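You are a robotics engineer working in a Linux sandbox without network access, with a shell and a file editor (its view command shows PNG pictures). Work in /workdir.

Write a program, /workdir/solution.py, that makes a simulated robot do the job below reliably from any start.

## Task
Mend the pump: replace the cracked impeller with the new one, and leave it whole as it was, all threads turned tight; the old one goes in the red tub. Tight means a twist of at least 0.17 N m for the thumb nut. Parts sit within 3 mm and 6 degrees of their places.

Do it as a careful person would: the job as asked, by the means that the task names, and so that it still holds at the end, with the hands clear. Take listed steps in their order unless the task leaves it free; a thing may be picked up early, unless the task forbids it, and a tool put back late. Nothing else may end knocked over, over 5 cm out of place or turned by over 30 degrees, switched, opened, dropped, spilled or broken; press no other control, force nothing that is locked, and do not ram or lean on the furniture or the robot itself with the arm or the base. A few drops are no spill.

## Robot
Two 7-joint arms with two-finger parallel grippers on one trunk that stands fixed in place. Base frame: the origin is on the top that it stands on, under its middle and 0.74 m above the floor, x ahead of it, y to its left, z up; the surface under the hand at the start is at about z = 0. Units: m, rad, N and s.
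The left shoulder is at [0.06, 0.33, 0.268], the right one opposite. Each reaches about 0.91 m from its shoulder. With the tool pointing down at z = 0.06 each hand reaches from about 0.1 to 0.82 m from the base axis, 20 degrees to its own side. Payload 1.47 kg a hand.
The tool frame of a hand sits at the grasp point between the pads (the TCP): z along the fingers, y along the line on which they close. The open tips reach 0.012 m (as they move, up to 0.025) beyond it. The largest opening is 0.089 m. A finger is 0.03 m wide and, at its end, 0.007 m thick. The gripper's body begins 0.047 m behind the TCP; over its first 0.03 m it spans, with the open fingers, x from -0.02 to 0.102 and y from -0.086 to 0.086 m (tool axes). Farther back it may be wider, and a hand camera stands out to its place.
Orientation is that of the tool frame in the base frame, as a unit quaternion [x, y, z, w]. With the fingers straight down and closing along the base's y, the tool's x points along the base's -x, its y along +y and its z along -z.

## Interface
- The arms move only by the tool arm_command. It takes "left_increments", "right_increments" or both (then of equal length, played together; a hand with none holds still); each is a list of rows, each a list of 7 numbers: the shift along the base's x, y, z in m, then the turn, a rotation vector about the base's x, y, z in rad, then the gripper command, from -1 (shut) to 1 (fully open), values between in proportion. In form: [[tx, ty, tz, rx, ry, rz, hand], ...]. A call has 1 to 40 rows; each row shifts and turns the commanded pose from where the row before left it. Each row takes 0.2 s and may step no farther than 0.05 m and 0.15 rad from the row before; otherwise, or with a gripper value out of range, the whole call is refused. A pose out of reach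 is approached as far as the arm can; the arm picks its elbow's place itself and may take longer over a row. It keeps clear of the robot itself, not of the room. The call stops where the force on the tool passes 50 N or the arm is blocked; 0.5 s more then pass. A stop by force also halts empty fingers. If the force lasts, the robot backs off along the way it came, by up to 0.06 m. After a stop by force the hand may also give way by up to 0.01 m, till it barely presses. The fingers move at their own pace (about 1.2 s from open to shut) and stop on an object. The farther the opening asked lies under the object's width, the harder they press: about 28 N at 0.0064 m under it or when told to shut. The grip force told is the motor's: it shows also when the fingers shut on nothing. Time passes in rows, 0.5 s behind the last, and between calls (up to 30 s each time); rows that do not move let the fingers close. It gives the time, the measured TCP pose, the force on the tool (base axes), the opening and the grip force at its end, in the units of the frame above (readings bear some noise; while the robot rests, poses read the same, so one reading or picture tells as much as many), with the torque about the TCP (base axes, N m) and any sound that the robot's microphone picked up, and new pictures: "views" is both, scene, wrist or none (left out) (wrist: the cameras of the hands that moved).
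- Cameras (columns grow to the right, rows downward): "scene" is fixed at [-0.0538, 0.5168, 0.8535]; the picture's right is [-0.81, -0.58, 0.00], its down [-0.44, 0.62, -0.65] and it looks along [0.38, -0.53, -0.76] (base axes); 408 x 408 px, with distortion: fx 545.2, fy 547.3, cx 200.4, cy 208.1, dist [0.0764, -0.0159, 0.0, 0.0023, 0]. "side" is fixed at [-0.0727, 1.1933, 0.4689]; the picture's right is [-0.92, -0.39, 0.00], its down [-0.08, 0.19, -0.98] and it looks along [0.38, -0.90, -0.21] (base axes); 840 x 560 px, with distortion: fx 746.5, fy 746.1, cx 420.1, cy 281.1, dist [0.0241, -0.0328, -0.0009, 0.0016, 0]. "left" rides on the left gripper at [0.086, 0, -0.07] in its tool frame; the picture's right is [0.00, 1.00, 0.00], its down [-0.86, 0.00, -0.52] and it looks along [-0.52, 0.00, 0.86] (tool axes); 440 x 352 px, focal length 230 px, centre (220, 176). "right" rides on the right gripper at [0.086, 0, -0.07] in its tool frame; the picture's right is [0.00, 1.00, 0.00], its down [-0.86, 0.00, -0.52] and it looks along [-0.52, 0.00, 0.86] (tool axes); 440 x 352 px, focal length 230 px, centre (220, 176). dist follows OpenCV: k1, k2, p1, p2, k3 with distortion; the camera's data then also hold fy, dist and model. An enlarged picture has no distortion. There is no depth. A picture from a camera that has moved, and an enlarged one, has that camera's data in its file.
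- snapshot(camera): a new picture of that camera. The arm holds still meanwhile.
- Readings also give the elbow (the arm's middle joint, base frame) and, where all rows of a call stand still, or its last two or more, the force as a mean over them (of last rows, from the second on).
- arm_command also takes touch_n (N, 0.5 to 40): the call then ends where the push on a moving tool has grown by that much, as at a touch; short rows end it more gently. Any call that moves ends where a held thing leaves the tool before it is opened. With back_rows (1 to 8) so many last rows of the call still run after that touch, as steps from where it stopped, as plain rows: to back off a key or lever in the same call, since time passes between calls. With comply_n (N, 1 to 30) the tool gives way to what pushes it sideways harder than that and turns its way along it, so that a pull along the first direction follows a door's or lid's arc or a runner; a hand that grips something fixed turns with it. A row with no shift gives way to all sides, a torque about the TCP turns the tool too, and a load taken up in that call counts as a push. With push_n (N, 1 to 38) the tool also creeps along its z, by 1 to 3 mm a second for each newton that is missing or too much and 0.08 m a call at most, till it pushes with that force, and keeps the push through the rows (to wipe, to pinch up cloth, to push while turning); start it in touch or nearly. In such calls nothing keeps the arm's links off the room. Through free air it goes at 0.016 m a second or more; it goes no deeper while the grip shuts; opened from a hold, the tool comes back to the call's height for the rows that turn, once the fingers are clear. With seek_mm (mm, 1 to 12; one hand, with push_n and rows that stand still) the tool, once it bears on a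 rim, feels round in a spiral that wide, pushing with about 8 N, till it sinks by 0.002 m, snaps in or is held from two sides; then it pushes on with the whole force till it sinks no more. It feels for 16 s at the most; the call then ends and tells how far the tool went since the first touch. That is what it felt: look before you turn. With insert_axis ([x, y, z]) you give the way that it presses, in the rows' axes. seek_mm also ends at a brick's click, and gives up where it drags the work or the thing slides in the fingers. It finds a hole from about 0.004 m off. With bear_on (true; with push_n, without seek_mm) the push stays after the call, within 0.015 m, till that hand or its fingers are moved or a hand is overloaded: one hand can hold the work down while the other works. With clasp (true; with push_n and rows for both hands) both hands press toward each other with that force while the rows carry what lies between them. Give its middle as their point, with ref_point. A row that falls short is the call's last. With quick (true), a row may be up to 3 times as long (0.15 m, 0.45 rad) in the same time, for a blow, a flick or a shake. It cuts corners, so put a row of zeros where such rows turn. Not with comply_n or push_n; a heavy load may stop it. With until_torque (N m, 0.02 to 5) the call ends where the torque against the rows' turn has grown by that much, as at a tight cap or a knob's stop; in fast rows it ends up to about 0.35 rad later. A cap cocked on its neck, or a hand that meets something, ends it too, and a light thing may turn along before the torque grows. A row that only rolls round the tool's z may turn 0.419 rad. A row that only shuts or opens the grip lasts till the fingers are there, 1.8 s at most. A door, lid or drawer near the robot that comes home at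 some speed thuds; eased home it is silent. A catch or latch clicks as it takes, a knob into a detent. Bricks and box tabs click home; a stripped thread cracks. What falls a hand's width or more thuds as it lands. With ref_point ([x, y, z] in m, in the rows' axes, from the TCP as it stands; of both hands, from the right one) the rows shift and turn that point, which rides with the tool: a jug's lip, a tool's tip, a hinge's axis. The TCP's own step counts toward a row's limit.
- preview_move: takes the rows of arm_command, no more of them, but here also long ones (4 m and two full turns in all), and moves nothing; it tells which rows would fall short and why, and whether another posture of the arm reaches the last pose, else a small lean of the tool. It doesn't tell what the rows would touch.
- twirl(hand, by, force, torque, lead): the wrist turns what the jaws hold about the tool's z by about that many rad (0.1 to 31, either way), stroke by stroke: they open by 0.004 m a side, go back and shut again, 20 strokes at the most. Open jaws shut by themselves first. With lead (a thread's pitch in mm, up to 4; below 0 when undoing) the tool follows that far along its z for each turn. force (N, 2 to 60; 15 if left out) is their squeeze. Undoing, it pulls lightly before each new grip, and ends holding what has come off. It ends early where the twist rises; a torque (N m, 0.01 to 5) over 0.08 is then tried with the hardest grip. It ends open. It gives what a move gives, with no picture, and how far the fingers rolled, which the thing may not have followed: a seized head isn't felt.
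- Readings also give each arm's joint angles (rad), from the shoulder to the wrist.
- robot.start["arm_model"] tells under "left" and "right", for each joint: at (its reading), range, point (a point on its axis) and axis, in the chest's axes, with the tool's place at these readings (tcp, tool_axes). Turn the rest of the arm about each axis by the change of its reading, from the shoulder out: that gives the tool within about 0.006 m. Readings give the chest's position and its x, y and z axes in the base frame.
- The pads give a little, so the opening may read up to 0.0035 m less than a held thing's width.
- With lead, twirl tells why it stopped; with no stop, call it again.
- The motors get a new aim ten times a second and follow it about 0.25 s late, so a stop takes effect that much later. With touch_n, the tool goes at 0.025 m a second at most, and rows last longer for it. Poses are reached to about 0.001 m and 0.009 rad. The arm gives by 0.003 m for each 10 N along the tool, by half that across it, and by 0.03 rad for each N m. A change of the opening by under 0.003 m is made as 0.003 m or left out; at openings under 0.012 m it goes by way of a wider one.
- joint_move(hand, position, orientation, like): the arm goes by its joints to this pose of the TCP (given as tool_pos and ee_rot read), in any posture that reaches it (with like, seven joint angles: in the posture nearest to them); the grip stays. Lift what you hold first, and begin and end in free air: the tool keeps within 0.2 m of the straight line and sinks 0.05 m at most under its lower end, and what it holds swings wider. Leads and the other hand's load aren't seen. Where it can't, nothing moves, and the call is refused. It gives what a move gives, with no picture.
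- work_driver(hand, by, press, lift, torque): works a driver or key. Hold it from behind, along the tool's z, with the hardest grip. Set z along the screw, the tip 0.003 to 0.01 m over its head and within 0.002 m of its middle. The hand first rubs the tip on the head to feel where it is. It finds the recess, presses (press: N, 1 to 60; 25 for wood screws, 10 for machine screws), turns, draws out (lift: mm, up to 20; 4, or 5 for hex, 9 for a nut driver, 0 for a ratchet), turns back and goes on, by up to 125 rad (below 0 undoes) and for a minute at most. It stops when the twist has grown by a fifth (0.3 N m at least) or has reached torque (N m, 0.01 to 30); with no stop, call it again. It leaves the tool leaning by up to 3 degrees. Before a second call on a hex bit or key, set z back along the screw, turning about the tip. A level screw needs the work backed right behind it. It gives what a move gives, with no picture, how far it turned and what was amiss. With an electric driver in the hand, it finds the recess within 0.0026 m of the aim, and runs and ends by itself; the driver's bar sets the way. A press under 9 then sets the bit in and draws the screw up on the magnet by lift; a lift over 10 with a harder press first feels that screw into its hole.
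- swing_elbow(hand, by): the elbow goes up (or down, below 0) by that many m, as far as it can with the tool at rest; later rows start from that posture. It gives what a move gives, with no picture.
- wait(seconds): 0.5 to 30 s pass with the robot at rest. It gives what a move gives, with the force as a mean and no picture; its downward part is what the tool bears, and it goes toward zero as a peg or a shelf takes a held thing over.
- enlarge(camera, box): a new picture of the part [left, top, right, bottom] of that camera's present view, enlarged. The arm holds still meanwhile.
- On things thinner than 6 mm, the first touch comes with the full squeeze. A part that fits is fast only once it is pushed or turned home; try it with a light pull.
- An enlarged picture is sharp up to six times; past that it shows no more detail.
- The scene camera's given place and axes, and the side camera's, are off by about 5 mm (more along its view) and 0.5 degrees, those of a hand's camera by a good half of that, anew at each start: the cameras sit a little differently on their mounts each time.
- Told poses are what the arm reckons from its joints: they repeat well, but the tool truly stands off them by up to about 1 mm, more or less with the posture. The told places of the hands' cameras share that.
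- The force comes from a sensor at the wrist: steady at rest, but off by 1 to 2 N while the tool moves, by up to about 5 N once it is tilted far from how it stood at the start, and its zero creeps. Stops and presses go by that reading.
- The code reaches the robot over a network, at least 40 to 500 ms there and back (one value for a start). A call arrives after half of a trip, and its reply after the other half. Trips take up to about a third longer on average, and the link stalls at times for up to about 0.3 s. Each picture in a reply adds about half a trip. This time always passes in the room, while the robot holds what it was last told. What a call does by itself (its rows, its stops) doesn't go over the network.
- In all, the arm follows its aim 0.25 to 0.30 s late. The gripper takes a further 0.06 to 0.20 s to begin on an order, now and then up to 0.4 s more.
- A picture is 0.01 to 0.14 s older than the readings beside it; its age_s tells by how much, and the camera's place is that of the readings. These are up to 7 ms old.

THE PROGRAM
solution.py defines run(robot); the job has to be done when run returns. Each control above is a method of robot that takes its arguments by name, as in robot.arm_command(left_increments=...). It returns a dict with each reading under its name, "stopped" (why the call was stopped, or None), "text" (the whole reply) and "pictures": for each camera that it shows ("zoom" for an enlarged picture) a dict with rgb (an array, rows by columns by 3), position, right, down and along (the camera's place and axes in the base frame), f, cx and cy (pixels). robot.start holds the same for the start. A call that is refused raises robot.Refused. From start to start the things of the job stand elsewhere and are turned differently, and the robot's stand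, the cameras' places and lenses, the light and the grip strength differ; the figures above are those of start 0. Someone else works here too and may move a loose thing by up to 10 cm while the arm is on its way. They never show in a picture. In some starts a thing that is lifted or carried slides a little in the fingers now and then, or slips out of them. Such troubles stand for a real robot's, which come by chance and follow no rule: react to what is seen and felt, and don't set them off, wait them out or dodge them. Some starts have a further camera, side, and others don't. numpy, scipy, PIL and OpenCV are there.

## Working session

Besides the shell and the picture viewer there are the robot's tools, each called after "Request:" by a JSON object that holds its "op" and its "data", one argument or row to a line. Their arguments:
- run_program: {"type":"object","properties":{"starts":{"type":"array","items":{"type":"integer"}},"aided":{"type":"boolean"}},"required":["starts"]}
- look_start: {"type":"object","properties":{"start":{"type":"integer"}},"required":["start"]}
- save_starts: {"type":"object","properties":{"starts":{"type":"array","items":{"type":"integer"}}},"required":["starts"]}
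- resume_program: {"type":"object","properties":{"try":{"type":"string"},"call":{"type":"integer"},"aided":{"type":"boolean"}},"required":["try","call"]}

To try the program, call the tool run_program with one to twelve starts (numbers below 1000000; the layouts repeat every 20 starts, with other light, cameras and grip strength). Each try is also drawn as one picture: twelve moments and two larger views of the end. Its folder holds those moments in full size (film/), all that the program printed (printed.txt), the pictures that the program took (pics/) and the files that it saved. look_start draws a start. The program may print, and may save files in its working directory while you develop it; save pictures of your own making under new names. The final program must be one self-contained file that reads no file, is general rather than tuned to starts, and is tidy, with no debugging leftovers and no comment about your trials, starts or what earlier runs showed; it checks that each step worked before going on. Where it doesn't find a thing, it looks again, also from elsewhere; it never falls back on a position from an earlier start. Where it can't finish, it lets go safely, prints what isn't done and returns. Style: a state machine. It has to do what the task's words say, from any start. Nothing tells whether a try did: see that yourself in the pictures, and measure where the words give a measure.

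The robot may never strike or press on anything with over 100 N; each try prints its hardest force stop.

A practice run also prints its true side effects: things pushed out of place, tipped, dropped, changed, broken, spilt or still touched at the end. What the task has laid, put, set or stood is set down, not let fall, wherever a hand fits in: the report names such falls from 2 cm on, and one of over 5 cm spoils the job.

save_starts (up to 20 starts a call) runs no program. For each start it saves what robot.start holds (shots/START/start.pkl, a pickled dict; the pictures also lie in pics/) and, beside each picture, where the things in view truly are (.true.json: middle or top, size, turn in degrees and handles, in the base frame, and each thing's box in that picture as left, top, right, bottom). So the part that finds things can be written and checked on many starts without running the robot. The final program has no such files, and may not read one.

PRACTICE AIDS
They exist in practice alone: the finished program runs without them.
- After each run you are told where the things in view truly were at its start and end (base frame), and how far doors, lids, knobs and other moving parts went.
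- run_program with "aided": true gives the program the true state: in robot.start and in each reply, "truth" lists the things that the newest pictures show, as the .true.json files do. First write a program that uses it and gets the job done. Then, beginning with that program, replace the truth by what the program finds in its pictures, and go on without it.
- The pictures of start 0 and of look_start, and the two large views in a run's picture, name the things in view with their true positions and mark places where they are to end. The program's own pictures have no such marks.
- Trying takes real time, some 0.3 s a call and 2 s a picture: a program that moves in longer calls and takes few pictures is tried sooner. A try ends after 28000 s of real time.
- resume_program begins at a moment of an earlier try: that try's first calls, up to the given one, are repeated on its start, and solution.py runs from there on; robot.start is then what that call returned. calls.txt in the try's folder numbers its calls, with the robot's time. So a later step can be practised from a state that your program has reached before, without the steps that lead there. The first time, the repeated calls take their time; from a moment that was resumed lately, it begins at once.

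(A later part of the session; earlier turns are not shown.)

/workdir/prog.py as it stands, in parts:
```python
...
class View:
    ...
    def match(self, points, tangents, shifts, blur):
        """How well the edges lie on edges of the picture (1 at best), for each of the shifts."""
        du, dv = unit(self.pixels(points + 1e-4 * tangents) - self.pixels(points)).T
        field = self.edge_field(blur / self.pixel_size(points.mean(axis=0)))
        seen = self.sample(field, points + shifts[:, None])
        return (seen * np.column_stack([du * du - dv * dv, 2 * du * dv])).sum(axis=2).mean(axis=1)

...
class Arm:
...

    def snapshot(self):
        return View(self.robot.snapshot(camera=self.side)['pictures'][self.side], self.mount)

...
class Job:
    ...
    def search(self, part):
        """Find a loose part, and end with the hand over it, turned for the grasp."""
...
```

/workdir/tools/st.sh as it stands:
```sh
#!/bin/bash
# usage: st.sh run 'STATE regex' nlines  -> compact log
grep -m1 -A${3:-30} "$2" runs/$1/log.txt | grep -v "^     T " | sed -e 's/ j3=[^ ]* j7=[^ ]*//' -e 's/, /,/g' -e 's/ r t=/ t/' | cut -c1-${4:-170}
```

View /tmp/m.png

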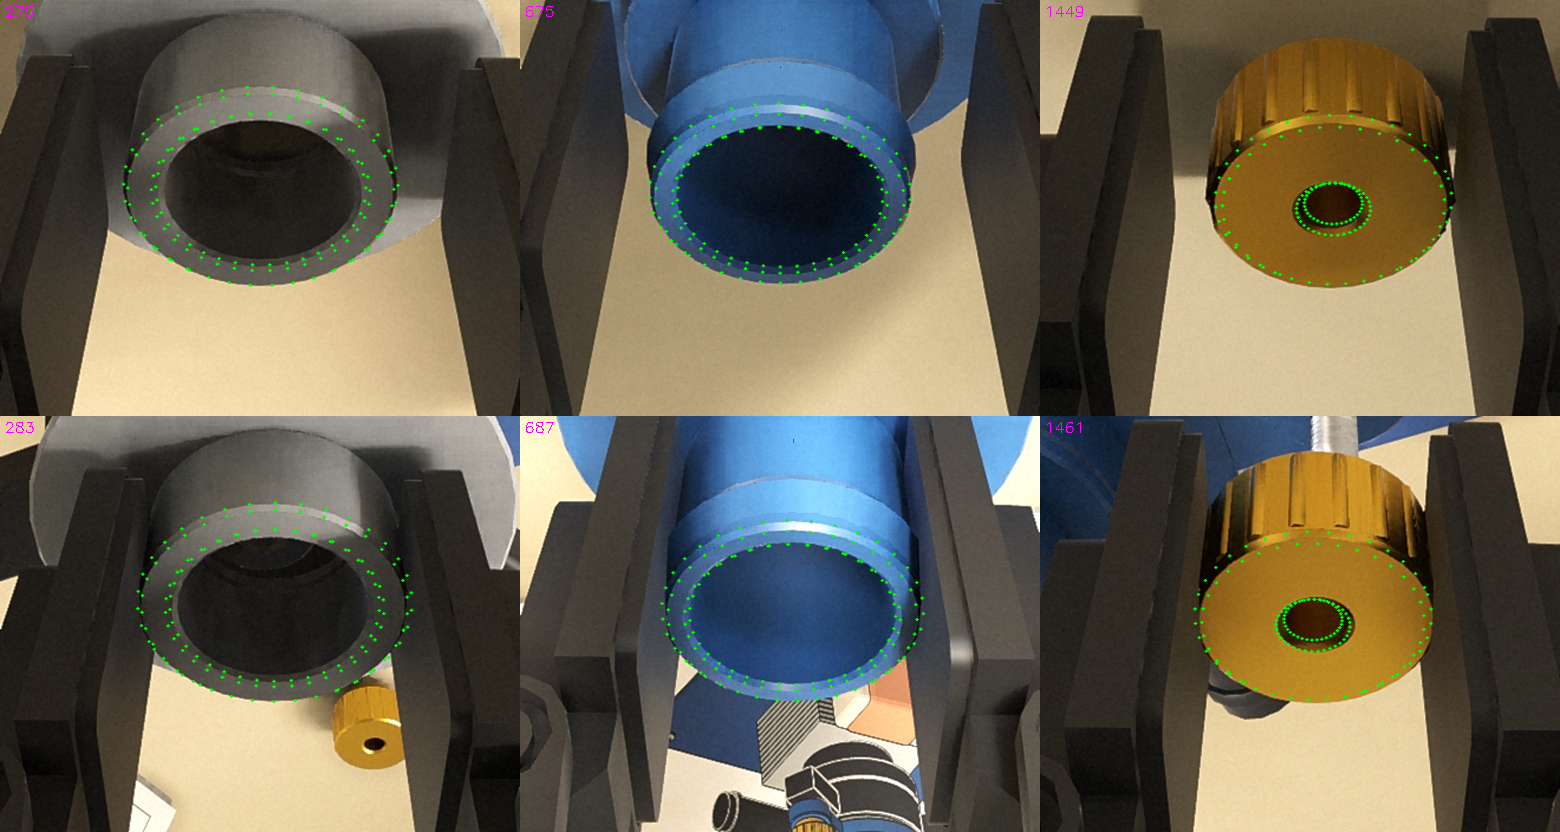

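```bash
cd /workdir && tools/st.sh 033_start3 "STATE LIFT_OUT cracked" 20 130 | grep -v "n=1 "; tools/st.sh 033_start3 "STATE FIT new" 50 140 | grep "inhand\|n=16"; for r in 033_start11 033_start3; do echo $r; python - <<E
import re,numpy as np
L=open('runs/$r/log.txt').read().split('\n')
yaw=0;out={}
for i,l in enumerate(L):
    m=re.search(r'yaw=(\S+)',l)
    if m: yaw=float(m.group(1))
    if 'inhand' in l:
        f=next(x for x in L[i-1::-1] if ' fit ' in x); d=np.array(re.search(r'd=\[(.*?)\]',f).group(1).split(),float)
        ih=np.array(re.search(r'\[(.*?)\]',l).group(1).split(),float)
        if 'False' in l: ih[:2]+=[-(d@[np.cos(yaw),np.sin(yaw)]),d@[-np.sin(yaw),np.cos(yaw)]]
        out.setdefault(f.split()[1],[]).append(ih)
for k,v in out.items(): print(k,len(v),np.mean(v,0).round(2),np.std(v,0).round(2))
E
done
```

```text
STATE LIFT_OUT cracked impeller #196 t=375
  #197 t377 n=4 d=[0.0,0.0,126.8],0.00 p=[0.1354,-0.0808,0.2051] yaw=0.392 F=[-0.2,-0.1,0.4] Tz=0.0 o=0.0459 gf=0.0 
  #198 t379 n=6 d=[138.1,131.8,0.0],-0.40 p=[0.2733,0.0518,0.2051] yaw=0.004 F=[-0.1,-0.3,0.2] Tz=0.01 o=0.03 gf=0.1 
  #199 t381 n=2 d=[0.0,0.0,-49.0],0.00 p=[0.274,0.0514,0.1552] yaw=0.004 F=[-0.1,-0.5,0.0] Tz=0.0 o=0.03 gf=0.0 
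  #200 enlarge [170,144,268,222]
     fit IMPELLER [0.273  0.0519 0.106 ] d=[-0.1  0.1] s=0.71
     marks IMPELLER d=[0.4 0. ] turn=-0.003 was=0.000 s=0.55
  #202 t385 n=8 d=[0.0,0.0,-40.0],0.00 p=[0.2727,0.0515,0.1159] yaw=0.004 F=[0.0,-0.1,0.2] Tz=0.0 o=0.03 gf=0.0 
  #203 enlarge [176,210,262,279]
     fit IMPELLER [0.2736 0.0519 0.106 ] d=[0.6 0. ] s=0.70
  #209 t392 n=2 d=[0.0,0.0,0.0],0.00 p=[0.2743,0.0511,0.1163] yaw=-0.000 F=[0.5,-3.9,1.3] Tz=0.0 o=0.0158 gf=27.8 
  #210 t394 n=7 d=[0.0,0.0,27.0],0.00 p=[0.2734,0.0519,0.1434] yaw=0.002 F=[-0.2,-0.1,-0.1] Tz=0.0 o=0.0158 gf=28.1 
  #211 t395 n=2 d=[0.0,0.0,62.0],0.00 p=[0.2734,0.0519,0.2057] yaw=0.002 F=[-0.2,-0.4,-0.3] Tz=0.0 o=0.0158 gf=27.9 
     inhand new impeller [-0.94  0.8   9.4 ] True
  #243 t443 n=16 d=[0.0,0.0,-32.0],0.00 p=[0.2747,0.0508,0.135] yaw=1.565 F=[-0.7,-1.1,0.6] Tz=0.0 o=0.0158 gf=27.6 stopped in row 7 (right 
     inhand new impeller [-1.24  0.9   9.4 ] True
  #251 t450 n=16 d=[0.0,0.0,-32.0],0.00 p=[0.2749,0.051,0.1352] yaw=1.565 F=[-0.5,-0.3,0.4] Tz=0.01 o=0.0158 gf=27.4 stopped in row 7 (right
     inhand new impeller [-0.53  1.1   9.4 ] True
  #255 t454 n=16 d=[0.0,0.0,-32.0],0.00 p=[0.2746,0.0513,0.1352] yaw=1.565 F=[-0.4,-0.8,0.5] Tz=0.01 o=0.0158 gf=27.7 stopped in row 7 (righ
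     inhand new impeller [-1.64  0.9   9.4 ] True
  #263 t464 n=16 d=[0.0,0.0,-32.0],0.00 p=[0.2741,0.0507,0.1159] yaw=1.565 F=[-0.3,-0.3,1.0] Tz=0.01 o=0.0158 gf=28.0 stopped in row 16 (rig
033_start11
IMPELLER 3 [ 0.35 -0.97 10.  ] [0.79 0.22 0.22]
PLATE 9 [-0.21 -1.17 13.11] [0.87 0.33 0.18]
COVER 9 [-0.2  -1.44  2.96] [0.46 0.22 0.13]
NUT 201 [ 0.32 -0.45 12.1 ] [0.51 0.17 0.31]
033_start3
IMPELLER 4 [-1.09  0.92  9.4 ] [0.41 0.11 0.  ]
PLATE 15 [ 0.64  1.25 13.11] [0.95 0.56 0.3 ]
COVER 27 [0.8  1.23 2.83] [0.48 0.18 0.35]
NUT 25 [-0.1  -1.57 12.05] [0.47 0.24 0.38]
```

```bash
cd /workdir && cat > tools/seg.py <<'E'
"""seg.py run first last [truth names...] : compact log between call numbers"""
import sys,re
L=open(f'/workdir/runs/{sys.argv[1]}/log.txt').read().split('\n'); a,b=int(sys.argv[2]),int(sys.argv[3]); n=0
for l in L:
    m=re.match(r'  #(\d+)',l)
    if m: n=int(m.group(1))
    if not a<=n<=b: continue
    if l.startswith('     T '):
        t=[x for x in l[7:].split('; ') if any(k in x for k in sys.argv[4:])]
        if t: print('   T',*[re.sub(r'^\w+ ','',x).replace(', ',',') for x in t])
    elif 'enlarge' in l or 'snapshot' in l: print(l.strip().split(' [')[0],end=' ')
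    else:
        l=re.sub(r' (j3|j7|gf|t)=\S+','',l).replace(', ',',').replace(' r n=',' n').replace('stopped in row','row').replace(' (right hand)','').replace('the commanded pose is now the measured one','').replace('the torque grew by the amount asked','torque')
        print(re.sub(r'\s+',' ',l).replace('0.','.')[:190])
E
grep "STATE FIT cover" runs/033_start11/log.txt | tail -1; grep "STATE FIT cover" runs/033_start3/log.txt | tail -1; python tools/seg.py 033_start3 1322 1345 cover plate
```

```text
STATE FIT cover #659 t=944
STATE FIT cover #1310 t=1836
 #1322 n1 d=[.7,-.5,.0],.00 p=[.2761,.0508,.1727] yaw=.012 F=[-.5,-.4,-.3] Tz=.01 o=.03 
 #1323 n18 d=[.0,.0,-35.0],.00 p=[.2757,.0508,.1652] yaw=.012 F=[-1.3,.0,.2] Tz=.01 o=.03 row 6: touch; 
 #1324 n1 d=[.0,.0,7.8],.00 p=[.2761,.0503,.1732] yaw=.012 F=[-.7,-.1,-.3] Tz=.01 o=.03 
#1325 enlarge    T plate [0.274,0.05,0.097] y-91 t0 cover [0.289,0.05,0.147] y-90 t0
 fit COVER [.2756 .0515 .1702] d=[ . -.1] s=.62
#1326 enlarge    T plate [0.274,0.05,0.097] y-91 t0 cover [0.289,0.05,0.147] y-90 t0
 marks COVER d=[-.4 -.2] turn=-.001 was=-.004 s=.46
 inhand cover [.51 1.2 3. ] True
 #1327 n1 d=[-1.4,.1,.0],.00 p=[.2756,.0508,.173] yaw=.012 F=[-.8,-.3,-.3] Tz=.01 o=.03 
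 #1328 n1 d=[-.6,.0,.0],.00 p=[.2741,.0504,.1739] yaw=.012 F=[-.7,-.3,-.5] Tz=.01 o=.03 
 #1329 n1 d=[.5,.3,-.6],.00 p=[.2746,.0513,.1725] yaw=.012 F=[-.5,-.3,-.4] Tz=.01 o=.03 
 #1330 n1 d=[.1,-.3,.4],.00 p=[.2753,.0507,.1733] yaw=.012 F=[-.3,.0,-.3] Tz=.01 o=.03 
 #1331 n1 d=[-.4,.1,-.2],.00 p=[.2749,.0507,.1728] yaw=.012 F=[-.2,-.1,-.4] Tz=.01 o=.03 
 #1332 n18 d=[.0,.0,-35.0],.00 p=[.2748,.0514,.1418] yaw=.012 F=[-.7,-.8,.8] Tz=.0 o=.03 row 18: touch; 
 #1333 n1 d=[.0,.0,.0],.00 p=[.2743,.0506,.1418] yaw=.012 F=[-.4,-.3,.2] Tz=.01 o=.0459 
#1334 enlarge    T plate [0.274,0.05,0.097] y-91 t0 cover [0.287,0.051,0.116] y-90 t0
 fit COVER [.2738 .0523 .139 ] d=[-1.2 .3] s=.66
 #1335 n2 d=[.0,.0,63.2],.00 p=[.2738,.0505,.205] yaw=.014 F=[-.1,-.1,-.2] Tz=.01 o=.0459 
STATE PICK_UP thumb nut 1 #1335
 #1336 n6 d=[3.5,166.6,45.0],.01 p=[.305,.2172,.2495] yaw=.012 F=[-.3,-.4,-.2] Tz=.0 o=.0888 
#1337 snapshot    T plate [0.274,0.05,0.097] y-91 t0 cover [0.287,0.051,0.116] y-90 t0
 #1338 n3 d=[.7,-.5,-45.0],-.00 p=[.3059,.2171,.205] yaw=.020 F=[-.1,-.3,.3] Tz=.0 o=.0323 
 #1339 n4 d=[.0,.0,-135.0],.00 p=[.3051,.2171,.07] yaw=.020 F=[-.3,-.6,.3] Tz=.01 o=.0323 
#1340 enlarge    T plate [0.274,0.05,0.097] y-91 t0 cover [0.287,0.051,0.116] y-90 t0
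 fit NUT [.3049 .2177 .018 ] d=[-1.1 .8] s=.50
 #1341 n1 d=[-1.1,.8,.0],.00 p=[.3046,.217,.0699] yaw=.020 F=[-.4,-.6,.2] Tz=.0 o=.0323 
 #1342 n1 d=[.2,.5,.1],.00 p=[.3051,.2179,.0698] yaw=.020 F=[-.3,-.5,.6] Tz=.01 o=.0323 
 #1343 n8 d=[.0,.0,-4.0],.00 p=[.3047,.2183,.03] yaw=.020 F=[-.7,.0,.3] Tz=.01 o=.0323 
#1344 enlarge    T plate [0.274,0.05,0.097] y-91 t0 cover [0.287,0.051,0.116] y-90 t0
 fit NUT [.3049 .2177 .018 ] d=[. .] s=.56
 #1345 n1 d=[.0,.0,.0],.00 p=[.3045,.218,.0298] yaw=.020 F=[-.6,-.2,.3] Tz=.01 o=.0323 
```

```bash
cd /workdir && ls && wc -l prog.py && sed -n 1,420p prog.py
```

```text
__pycache__
dev.py
pics
prog.py
runs
shots
solution.py
start0
tools
w
1207 prog.py
"""Mend the pump: swap its cracked impeller for the new one.

The right hand does the work while the left stands aside. Things are found by
colour in the hand camera and measured by fitting their edges. The place of a
part is the middle of its top face. Units are m, rad and N, in the base frame.
"""
import enum
import itertools

import cv2
import numpy as np
from scipy.optimize import least_squares
from scipy.spatial.transform import Rotation

MM = 0.001
TURN = 2 * np.pi
UP = np.array([0.0, 0.0, 1.0])

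FULL_OPENING = 0.089
WRIST_LIMIT = 2.85
TRAVEL_HEIGHT = 0.205
SURVEY_HEIGHT = 0.42
HOVER = 0.04
OPEN_SPACE = (0.30, -0.05, 0.0)

STUD_CIRCLE = 0.052
PITCH = 0.8 * MM
NUT_LOOSE_RISE = 6 * MM
SNUG_TORQUE = 0.08
TIGHT_TORQUE = 0.25
LEAST_TORQUE = 0.20

TUB_SIZE = (0.13, 0.11)
TUB_RIM = 0.035
TUB_FLOOR = 0.004
LEAFLET_WIDTH = 0.42

GOOD_FIT = 0.25
TROUBLES_ALLOWED = 8

SURVEY_POSES = [(0.19, 0.10, 0.0), (0.19, -0.14, 0.0), (0.36, 0.10, -1.57), (0.36, -0.10, -3.1),
                (0.30, -0.30, -1.57), (0.33, 0.18, 0.0), (0.20, 0.0, -3.1), (0.33, 0.10, -4.5)]

# Colour classes: ranges of log(red / green) and log(blue / green), relative to the table.
COLOURS = {
    'table': ((-0.14, 0.14), (-0.22, 0.09)),
    'pale': ((-0.13, 0.06), (0.06, 0.32)),
    'brass': ((-0.08, 0.45), (-4.0, -0.45)),
    'brown': ((0.10, 0.50), (-1.20, -0.28)),
    'red': ((0.70, 4.0), (-0.60, 0.40)),
    'blue': ((-4.0, -0.40), (0.40, 4.0)),
}


class Trouble(Exception):
    """A step did not work out; the job takes stock and goes on."""


class Hopeless(Exception):
    """The job cannot be finished."""


def unit(vectors):
    return vectors / np.linalg.norm(vectors, axis=-1, keepdims=True)


def heading(angle):
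    """The level unit vector at this angle about z."""
    return np.stack([np.cos(angle), np.sin(angle), np.zeros_like(angle)], axis=-1)


def spin(angle):
    return Rotation.from_rotvec([0.0, 0.0, angle])


def wrap(angle, period=TURN):
    return (angle + period / 2) % period - period / 2


def at_height(point, z):
    return np.array([point[0], point[1], z])


def apart(a, b):
    """The level distance between points."""
    return np.linalg.norm(np.asarray(a)[..., :2] - np.asarray(b)[..., :2], axis=-1)


def level_grid(half, step):
    ticks = np.arange(-round(half / step), round(half / step) + 1) * step
    return np.array([(x, y, 0.0) for x in ticks for y in ticks])


def circle(centre, radius, first=0.0, last=TURN, count=72):
    """Points and tangents of a level arc."""
    angles = first + (np.arange(count) + 0.5) * (last - first) / count
    return centre + radius * heading(angles), heading(angles + TURN / 4)


def line(start, end, count=16):
    """Points and tangents of a straight edge."""
    return np.linspace(start, end, count), np.tile(unit(end - start), (count, 1))


def joined(edges):
    points, tangents = zip(*edges)
    return np.vstack(points), np.vstack(tangents)


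# ---------------------------------------------------------------------- parts

class Kind:
    """A sort of part: a turned profile (radius, height over its top, in mm) and how to handle it."""

    CELL = 0.05 * MM

    def __init__(self, profile, radius, width, opening, tcp_above, seat, entry,
                 marks=None, period=None):
        self.profile = np.array(profile, float) * MM
        self.height = -self.profile[:, 1].min()
        self.radius = radius        # of its footprint
        self.width = width          # where it is gripped
        self.opening = opening      # of the fingers on their way round it
        self.tcp_above = tcp_above  # height of the TCP over its top in the grip
        self.seat = seat            # height of its top in the whole pump
        self.entry = entry          # height of its top where it first meets the pump
        self.marks = marks          # edges that show how it is turned
        self.period = period        # the turn after which it looks the same
        cells = np.round(np.abs(self.profile) / self.CELL + [0, 1]).astype(np.int32)
        solid = np.zeros(cells.max(axis=0)[::-1] + 3, np.uint8)
        cv2.fillPoly(solid, [cells], 1)
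        self.solid = cv2.erode(solid, np.ones((3, 3), np.uint8))

    def contains(self, points):
        row = np.clip(1 - points[..., 2] / self.CELL, 0, self.solid.shape[0] - 1)
        column = np.minimum(apart(points, np.zeros(2)) / self.CELL, self.solid.shape[1] - 1)
        return self.solid[np.round(row).astype(int), np.round(column).astype(int)] > 0

    def top_edges(self, eye):
        """The edges round the top face that can be seen from the eye, in the part's frame."""
        points, tangents = joined(circle(z * UP, r) for r, z in self.profile if z > -2 * MM)
        ranges = np.geomspace(0.2 * MM, 0.04, 40)[:, None]
        hidden = self.contains(points[:, None] + ranges * unit(eye - points)[:, None]).any(axis=1)
        return points[~hidden], tangents[~hidden]


def ear_marks():
    edges = []
    for angle in np.arange(3) * TURN / 3:
        centre = STUD_CIRCLE * heading(angle) - 38 * MM * UP
        edges += [circle(centre, 3.4 * MM, count=24),
                  circle(centre, 11.2 * MM, angle - 1.7, angle + 1.7, 32)]
    return joined(edges)


def vane_marks():
    edges = []
    for angle, side in itertools.product(np.arange(4) * TURN / 4, (-1, 1)):
        flank = side * 1.2 * MM * heading(angle + TURN / 4) - 24 * MM * UP
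        edges.append(line(flank + 9 * MM * heading(angle), flank + 22 * MM * heading(angle)))
    return joined(edges)


NUT = Kind([(3.0, -18), (8, -18), (8, -13), (12.2, -13), (12.2, -0.8), (11.4, 0), (3.8, 0),
            (3.0, -0.8)],
           radius=0.013, width=0.0245, opening=0.032, tcp_above=0.012, seat=0.119, entry=0.135)
COVER = Kind([(11.8, -46), (34, -46), (34, -40), (21, -40), (21, -27), (15, -27), (15, -0.8),
              (14.2, 0), (12.3, 0), (11.8, -0.5)],
             radius=0.064, width=0.030, opening=0.046, tcp_above=0.003, seat=0.139, entry=0.163,
             marks=ear_marks(), period=TURN / 3)
PLATE = Kind([(13, -25), (26, -25), (26, -20), (34, -20), (34, -16), (17, -16), (17, -0.6),
              (16.4, 0), (13.5, 0), (13, -0.5)],
             radius=0.034, width=0.034, opening=0.046, tcp_above=0.013, seat=0.109, entry=0.117)
IMPELLER = Kind([(3.3, -36), (23, -36), (23, -33), (8, -33), (8, -0.6), (7.4, 0), (3.8, 0),
                 (3.3, -0.5)],
                radius=0.023, width=0.016, opening=0.030, tcp_above=0.010, seat=0.106, entry=0.127,
                marks=vane_marks(), period=TURN / 4)


class Where(enum.Enum):
    SEATED = 'in the pump'
    HELD = 'in the hand'
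    ASIDE = 'on the table'
    ASTRAY = 'astray'
    IN_TUB = 'in the tub'


class Part:
    def __init__(self, name, kind, colour, where):
        self.name, self.kind, self.colour, self.where = name, kind, colour, where
        self.place = None     # where it was last known to be
        self.turn = 0.0       # how it was turned there
        self.seat = None      # its place in the pump
        self.seat_turn = 0.0
        self.seat_yaw = 0.0   # the hand's yaw when the seat was measured
        self.in_hand = None   # its place in the tool frame while it is held
        self.tight = False


# ------------------------------------------------------------------- pictures

class View:
    """A picture of a hand camera, with the error of the camera's mount taken out."""

    def __init__(self, picture, mount):
        self.rgb = np.asarray(picture['rgb'], np.float32)
        self.f = picture['f']
        self.centre = np.array([picture['cx'], picture['cy']]) - 0.5
        self.told_eye = np.array(picture['position'], float)
        self.told_axes = np.column_stack([picture[axis] for axis in ('right', 'down', 'along')])
        self.fields = {}
        self.remount(mount)

    def remount(self, mount):
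        self.eye = self.told_eye + self.told_axes @ mount[:3]
        self.axes = self.told_axes @ Rotation.from_rotvec(mount[3:]).as_matrix()

    def pixels(self, points):
        local = (np.asarray(points) - self.eye) @ self.axes
        return self.centre + self.f * local[..., :2] / np.maximum(local[..., 2:], 1e-3)

    def on_level(self, pixels, z):
        """Where the rays of these pixels meet the level plane at height z."""
        slope = (np.asarray(pixels, float) - self.centre) / self.f
        rays = np.concatenate([slope, np.ones_like(slope[..., :1])], axis=-1) @ self.axes.T
        return self.eye + rays * (z - self.eye[2]) / np.minimum(rays[..., 2:], -1e-3)

    def pixel_size(self, point):
        return (point - self.eye) @ self.axes[:, 2] / self.f

    def sample(self, image, points):
        """The image's values at a two-dimensional array of points; zero outside the picture."""
        return cv2.remap(image, self.pixels(points).astype(np.float32), None, cv2.INTER_LINEAR)

    def chroma(self):
        """Per pixel: log(red / green), log(blue / green) and log(green)."""
        red, green, blue = np.log(cv2.GaussianBlur(self.rgb, (0, 0), 0.7) + 4).transpose(2, 0, 1)
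        return np.dstack([red - green, blue - green, green])

    def table_colour(self):
        return np.median(self.chroma()[:int(0.6 * len(self.rgb))].reshape(-1, 3), axis=0)

    def mask(self, colour, table):
        def within(name):
            (a0, a1), (b0, b1) = COLOURS[name]
            return ((a0 < chroma[..., 0]) & (chroma[..., 0] < a1)
                    & (b0 < chroma[..., 1]) & (chroma[..., 1] < b1))

        chroma = self.chroma() - table
        lit = chroma[..., 2] > (-0.9 if colour in ('pale', 'table') else -2.2)
        if colour == 'pale':
            bare = (within('table') & lit).astype(np.float32)
            weight = cv2.blur(bare, (91, 91)) + 0.02
            for channel in (0, 1):
                chroma[..., channel] -= cv2.blur(chroma[..., channel] * bare, (91, 91)) / weight
        return (within(colour) & lit).astype(np.uint8)

    def blobs(self, mask, z):
        """The patches of a mask, largest first: (middle at height z, area, pixels)."""
        kernel = np.ones((3, 3), np.uint8)
        mask = cv2.morphologyEx(cv2.morphologyEx(mask, cv2.MORPH_CLOSE, kernel), cv2.MORPH_OPEN, kernel)
        count, labels, stats, middles = cv2.connectedComponentsWithStats(mask)
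        found = []
        for label in range(1, count):
            middle = self.on_level(middles[label], z)
            area = stats[label, cv2.CC_STAT_AREA] * self.pixel_size(middle) ** 2
            if area > 5e-5 and apart(middle, self.eye) < 0.8:
                found.append((middle, area, np.argwhere(labels == label)[:, ::-1]))
        return sorted(found, key=lambda blob: -blob[1])

    def edge_field(self, sigma):
        """Per pixel: the strength of the edge there and its direction, as a doubled angle."""
        sigma = max(0.7, round(float(sigma), 1))
        if sigma not in self.fields:
            smooth = cv2.GaussianBlur(self.rgb, (0, 0), sigma)
            du = cv2.Sobel(smooth, cv2.CV_32F, 1, 0) * sigma / 8
            dv = cv2.Sobel(smooth, cv2.CV_32F, 0, 1) * sigma / 8
            size = np.sqrt((du * du + dv * dv).sum(axis=2)) + 1e-3
            field = np.dstack([(dv * dv - du * du).sum(axis=2), -2 * (du * dv).sum(axis=2)])
            self.fields[sigma] = (field / (size * (size + 8))[..., None]).astype(np.float32)
        return self.fields[sigma]

    def match(self, points, tangents, shifts, blur):
        """How well the edges lie on edges of the picture (1 at best), for each of the shifts."""
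        du, dv = unit(self.pixels(points + 1e-4 * tangents) - self.pixels(points)).T
        field = self.edge_field(blur / self.pixel_size(points.mean(axis=0)))
        seen = self.sample(field, points + shifts[:, None])
        return (seen * np.column_stack([du * du - dv * dv, 2 * du * dv])).sum(axis=2).mean(axis=1)

    def fit_top(self, kind, guess, search):
        """The place of an upright part near the guess, and how well it fits."""
        place = np.array(guess, float)
        for half, step, blur in ((search, 0.5 * MM, 0.45 * MM), (0.6 * MM, 0.1 * MM, 0.2 * MM)):
            points, tangents = kind.top_edges(self.eye - place)
            shifts = level_grid(half, step)
            scores = self.match(points + place, tangents, shifts, blur)
            place += shifts[scores.argmax()]
        return place, scores.max()

    def fit_marks(self, kind, place, turn):
        """The place and the turn (the one nearest to `turn`) that a part's marks show."""
        points, tangents = kind.marks
        for span, half, blur in ((kind.period / 2, 1.0 * MM, 0.7 * MM), (0.03, 1.0 * MM, 0.3 * MM)):
            shifts = level_grid(half, half / 5 if span < 0.1 else half)
            turns = turn + np.linspace(-span, span, 21 if span < 0.1 else 91)
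            scores = np.array([self.match(spin(t).apply(points) + place, spin(t).apply(tangents),
                                          shifts, blur) for t in turns])
            best_turn, best_shift = np.unravel_index(scores.argmax(), scores.shape)
            place, turn = place + shifts[best_shift], turns[best_turn]
        return place, turn, scores.max()


def pump_features(x, y, turn):
    """The tops of the three nuts and of the cover, for a pump at this place."""
    nuts = np.array([x, y, NUT.seat]) + STUD_CIRCLE * heading(turn + np.arange(3) * TURN / 3)
    return np.vstack([nuts, [x, y, COVER.seat]])


def find_pump(view, table):
    """The pump's (x, y, turn), from three brass nuts in a triangle round something blue."""
    brass = [middle for middle, area, _ in view.blobs(view.mask('brass', table), NUT.seat - 5 * MM)
             if 1e-4 < area < 1.2e-3]
    blue = view.mask('blue', table).astype(np.float32)
    for trio in map(np.array, itertools.combinations(brass[:12], 3)):
        if np.abs(apart(trio, np.roll(trio, 1, axis=0)) - STUD_CIRCLE * np.sqrt(3)).max() > 9 * MM:
            continue
        middle = trio.mean(axis=0)
        if view.sample(blue, circle(at_height(middle, 0.1), 0.028)[0][None]).mean() > 0.6:
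            arms = (trio - middle) @ [1, 1j, 0]
            return np.array([middle[0], middle[1], np.angle((arms ** 3).sum()) / 3])
    return None


def fit_mount(sightings, mount, pump):
    """Adjust the camera's mount and the pump's place to sightings (view, feature, pixel)."""
    def misfits(unknown):
        features = pump_features(*unknown[6:])
        errors = [unknown[:3] / (3 * MM), unknown[3:6] / 0.005]
        for view, index, pixel in sightings:
            view.remount(unknown[:6])
            errors.append((view.on_level(pixel, features[index, 2]) - features[index])[:2] / (0.2 * MM))
        return np.concatenate(errors)

    solution = least_squares(misfits, np.r_[mount, pump], loss='soft_l1', x_scale=MM).x
    return solution[:6], solution[6:], np.median(np.abs(misfits(solution)[6:])) * 0.2 * MM


def find_leaflet_foot(view, table):
    """The two ends of the line on which the leaflet stands, as far as it is seen."""
    mask = view.mask('pale', table)
    mask[int(0.8 * len(mask)):] = 0
    for middle, area, pixels in view.blobs(mask, 0.0):
        if area > 0.008 and middle[0] > 0.3:
            points = view.on_level(pixels, 0.0)
            strips = np.round(points[:, 1] / (8 * MM))
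            rim = np.array([points[strips == strip][points[strips == strip, 0].argmin()]
                            for strip in np.unique(strips)])
            best = np.zeros(len(rim), bool)
            for angle in np.arange(-0.8, 0.8, 0.015):
                depth = rim @ heading(angle)
                on_line = np.abs(depth - depth[:, None]) < 3.5 * MM
                best = max(best, on_line[on_line.sum(axis=1).argmax()], key=np.sum)
            if best.sum() >= 12:
                return rim[best]
    return None


# ------------------------------------------------------------------ workspace

def hand_balls(opening):
    """Balls (x, y, z, radius in the tool frame) that cover the hand."""
    half = opening / 2
    balls = [(-0.04, 0, -0.10, 0.02), (0, 0, -0.16, 0.045), (0, 0, -0.22, 0.05),
             (0.086, 0, -0.07, 0.024), (0.055, 0, -0.10, 0.016)]
    for side in (-1, 1):
        balls += [(-0.008, side * (half + 0.004), 0.017, 0.008), (0.008, side * (half + 0.004), 0.017, 0.008),
                  (0, side * (half + 0.004), -0.012, 0.016), (0, side * (half + 0.02), -0.06, 0.021),
                  (0, side * 0.02, -0.11, 0.04)]
    return np.array(balls)


def attitude(yaw, lean=0.0):
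    """The tool pointing down, leant about its closing line and turned about the vertical."""
    return spin(yaw) * Rotation.from_rotvec([0.0, np.pi + lean, 0.0])


def gaps(points, posts):
    """The distance from each point to the nearest post (x, y, radius, top)."""
    level = apart(points[..., None, :], posts) - posts[:, 2]
    over = points[..., None, 2] - posts[:, 3]
    outside = np.hypot(np.maximum(level, 0), np.maximum(over, 0))
    return (outside + np.minimum(np.maximum(level, over), 0)).min(axis=-1)


def hand_gap(posts, tcp, yaw, opening, lean=0.0):
    balls = hand_balls(opening)
    return (gaps(tcp + attitude(yaw, lean).apply(balls[:, :3]), posts) - balls[:, 3]).min()


class Bench:
    """What stands on the table, as upright posts, and where the table is bare."""

    CELL = 0.005

    def __init__(self, shoulders):
        self.robot_posts = [(0, 0, 0.055, 0.1), (0.05, 0, 0.036, 0.103), (-0.01, 0, 0.03, 1.0)]
        self.robot_posts += [(x, y, 0.072, 0.5) for x, y in shoulders]
        self.pump = None
        self.tub = None
        self.leaflet_foot = np.zeros((0, 3))
        self.spoilt_spots = []
        x, y = np.meshgrid(np.arange(0.0, 0.7, self.CELL), np.arange(-0.6, 0.6, self.CELL), indexing='ij')
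        self.cells = np.dstack([x, y, np.zeros_like(x)])
        self.bare = np.zeros(x.shape, bool)

    def note_table(self, view, table):
        self.bare |= view.sample(view.mask('table', table), self.cells) > 0
        foot = find_leaflet_foot(view, table)
        if foot is not None:
            self.leaflet_foot = np.vstack([self.leaflet_foot, foot])
```

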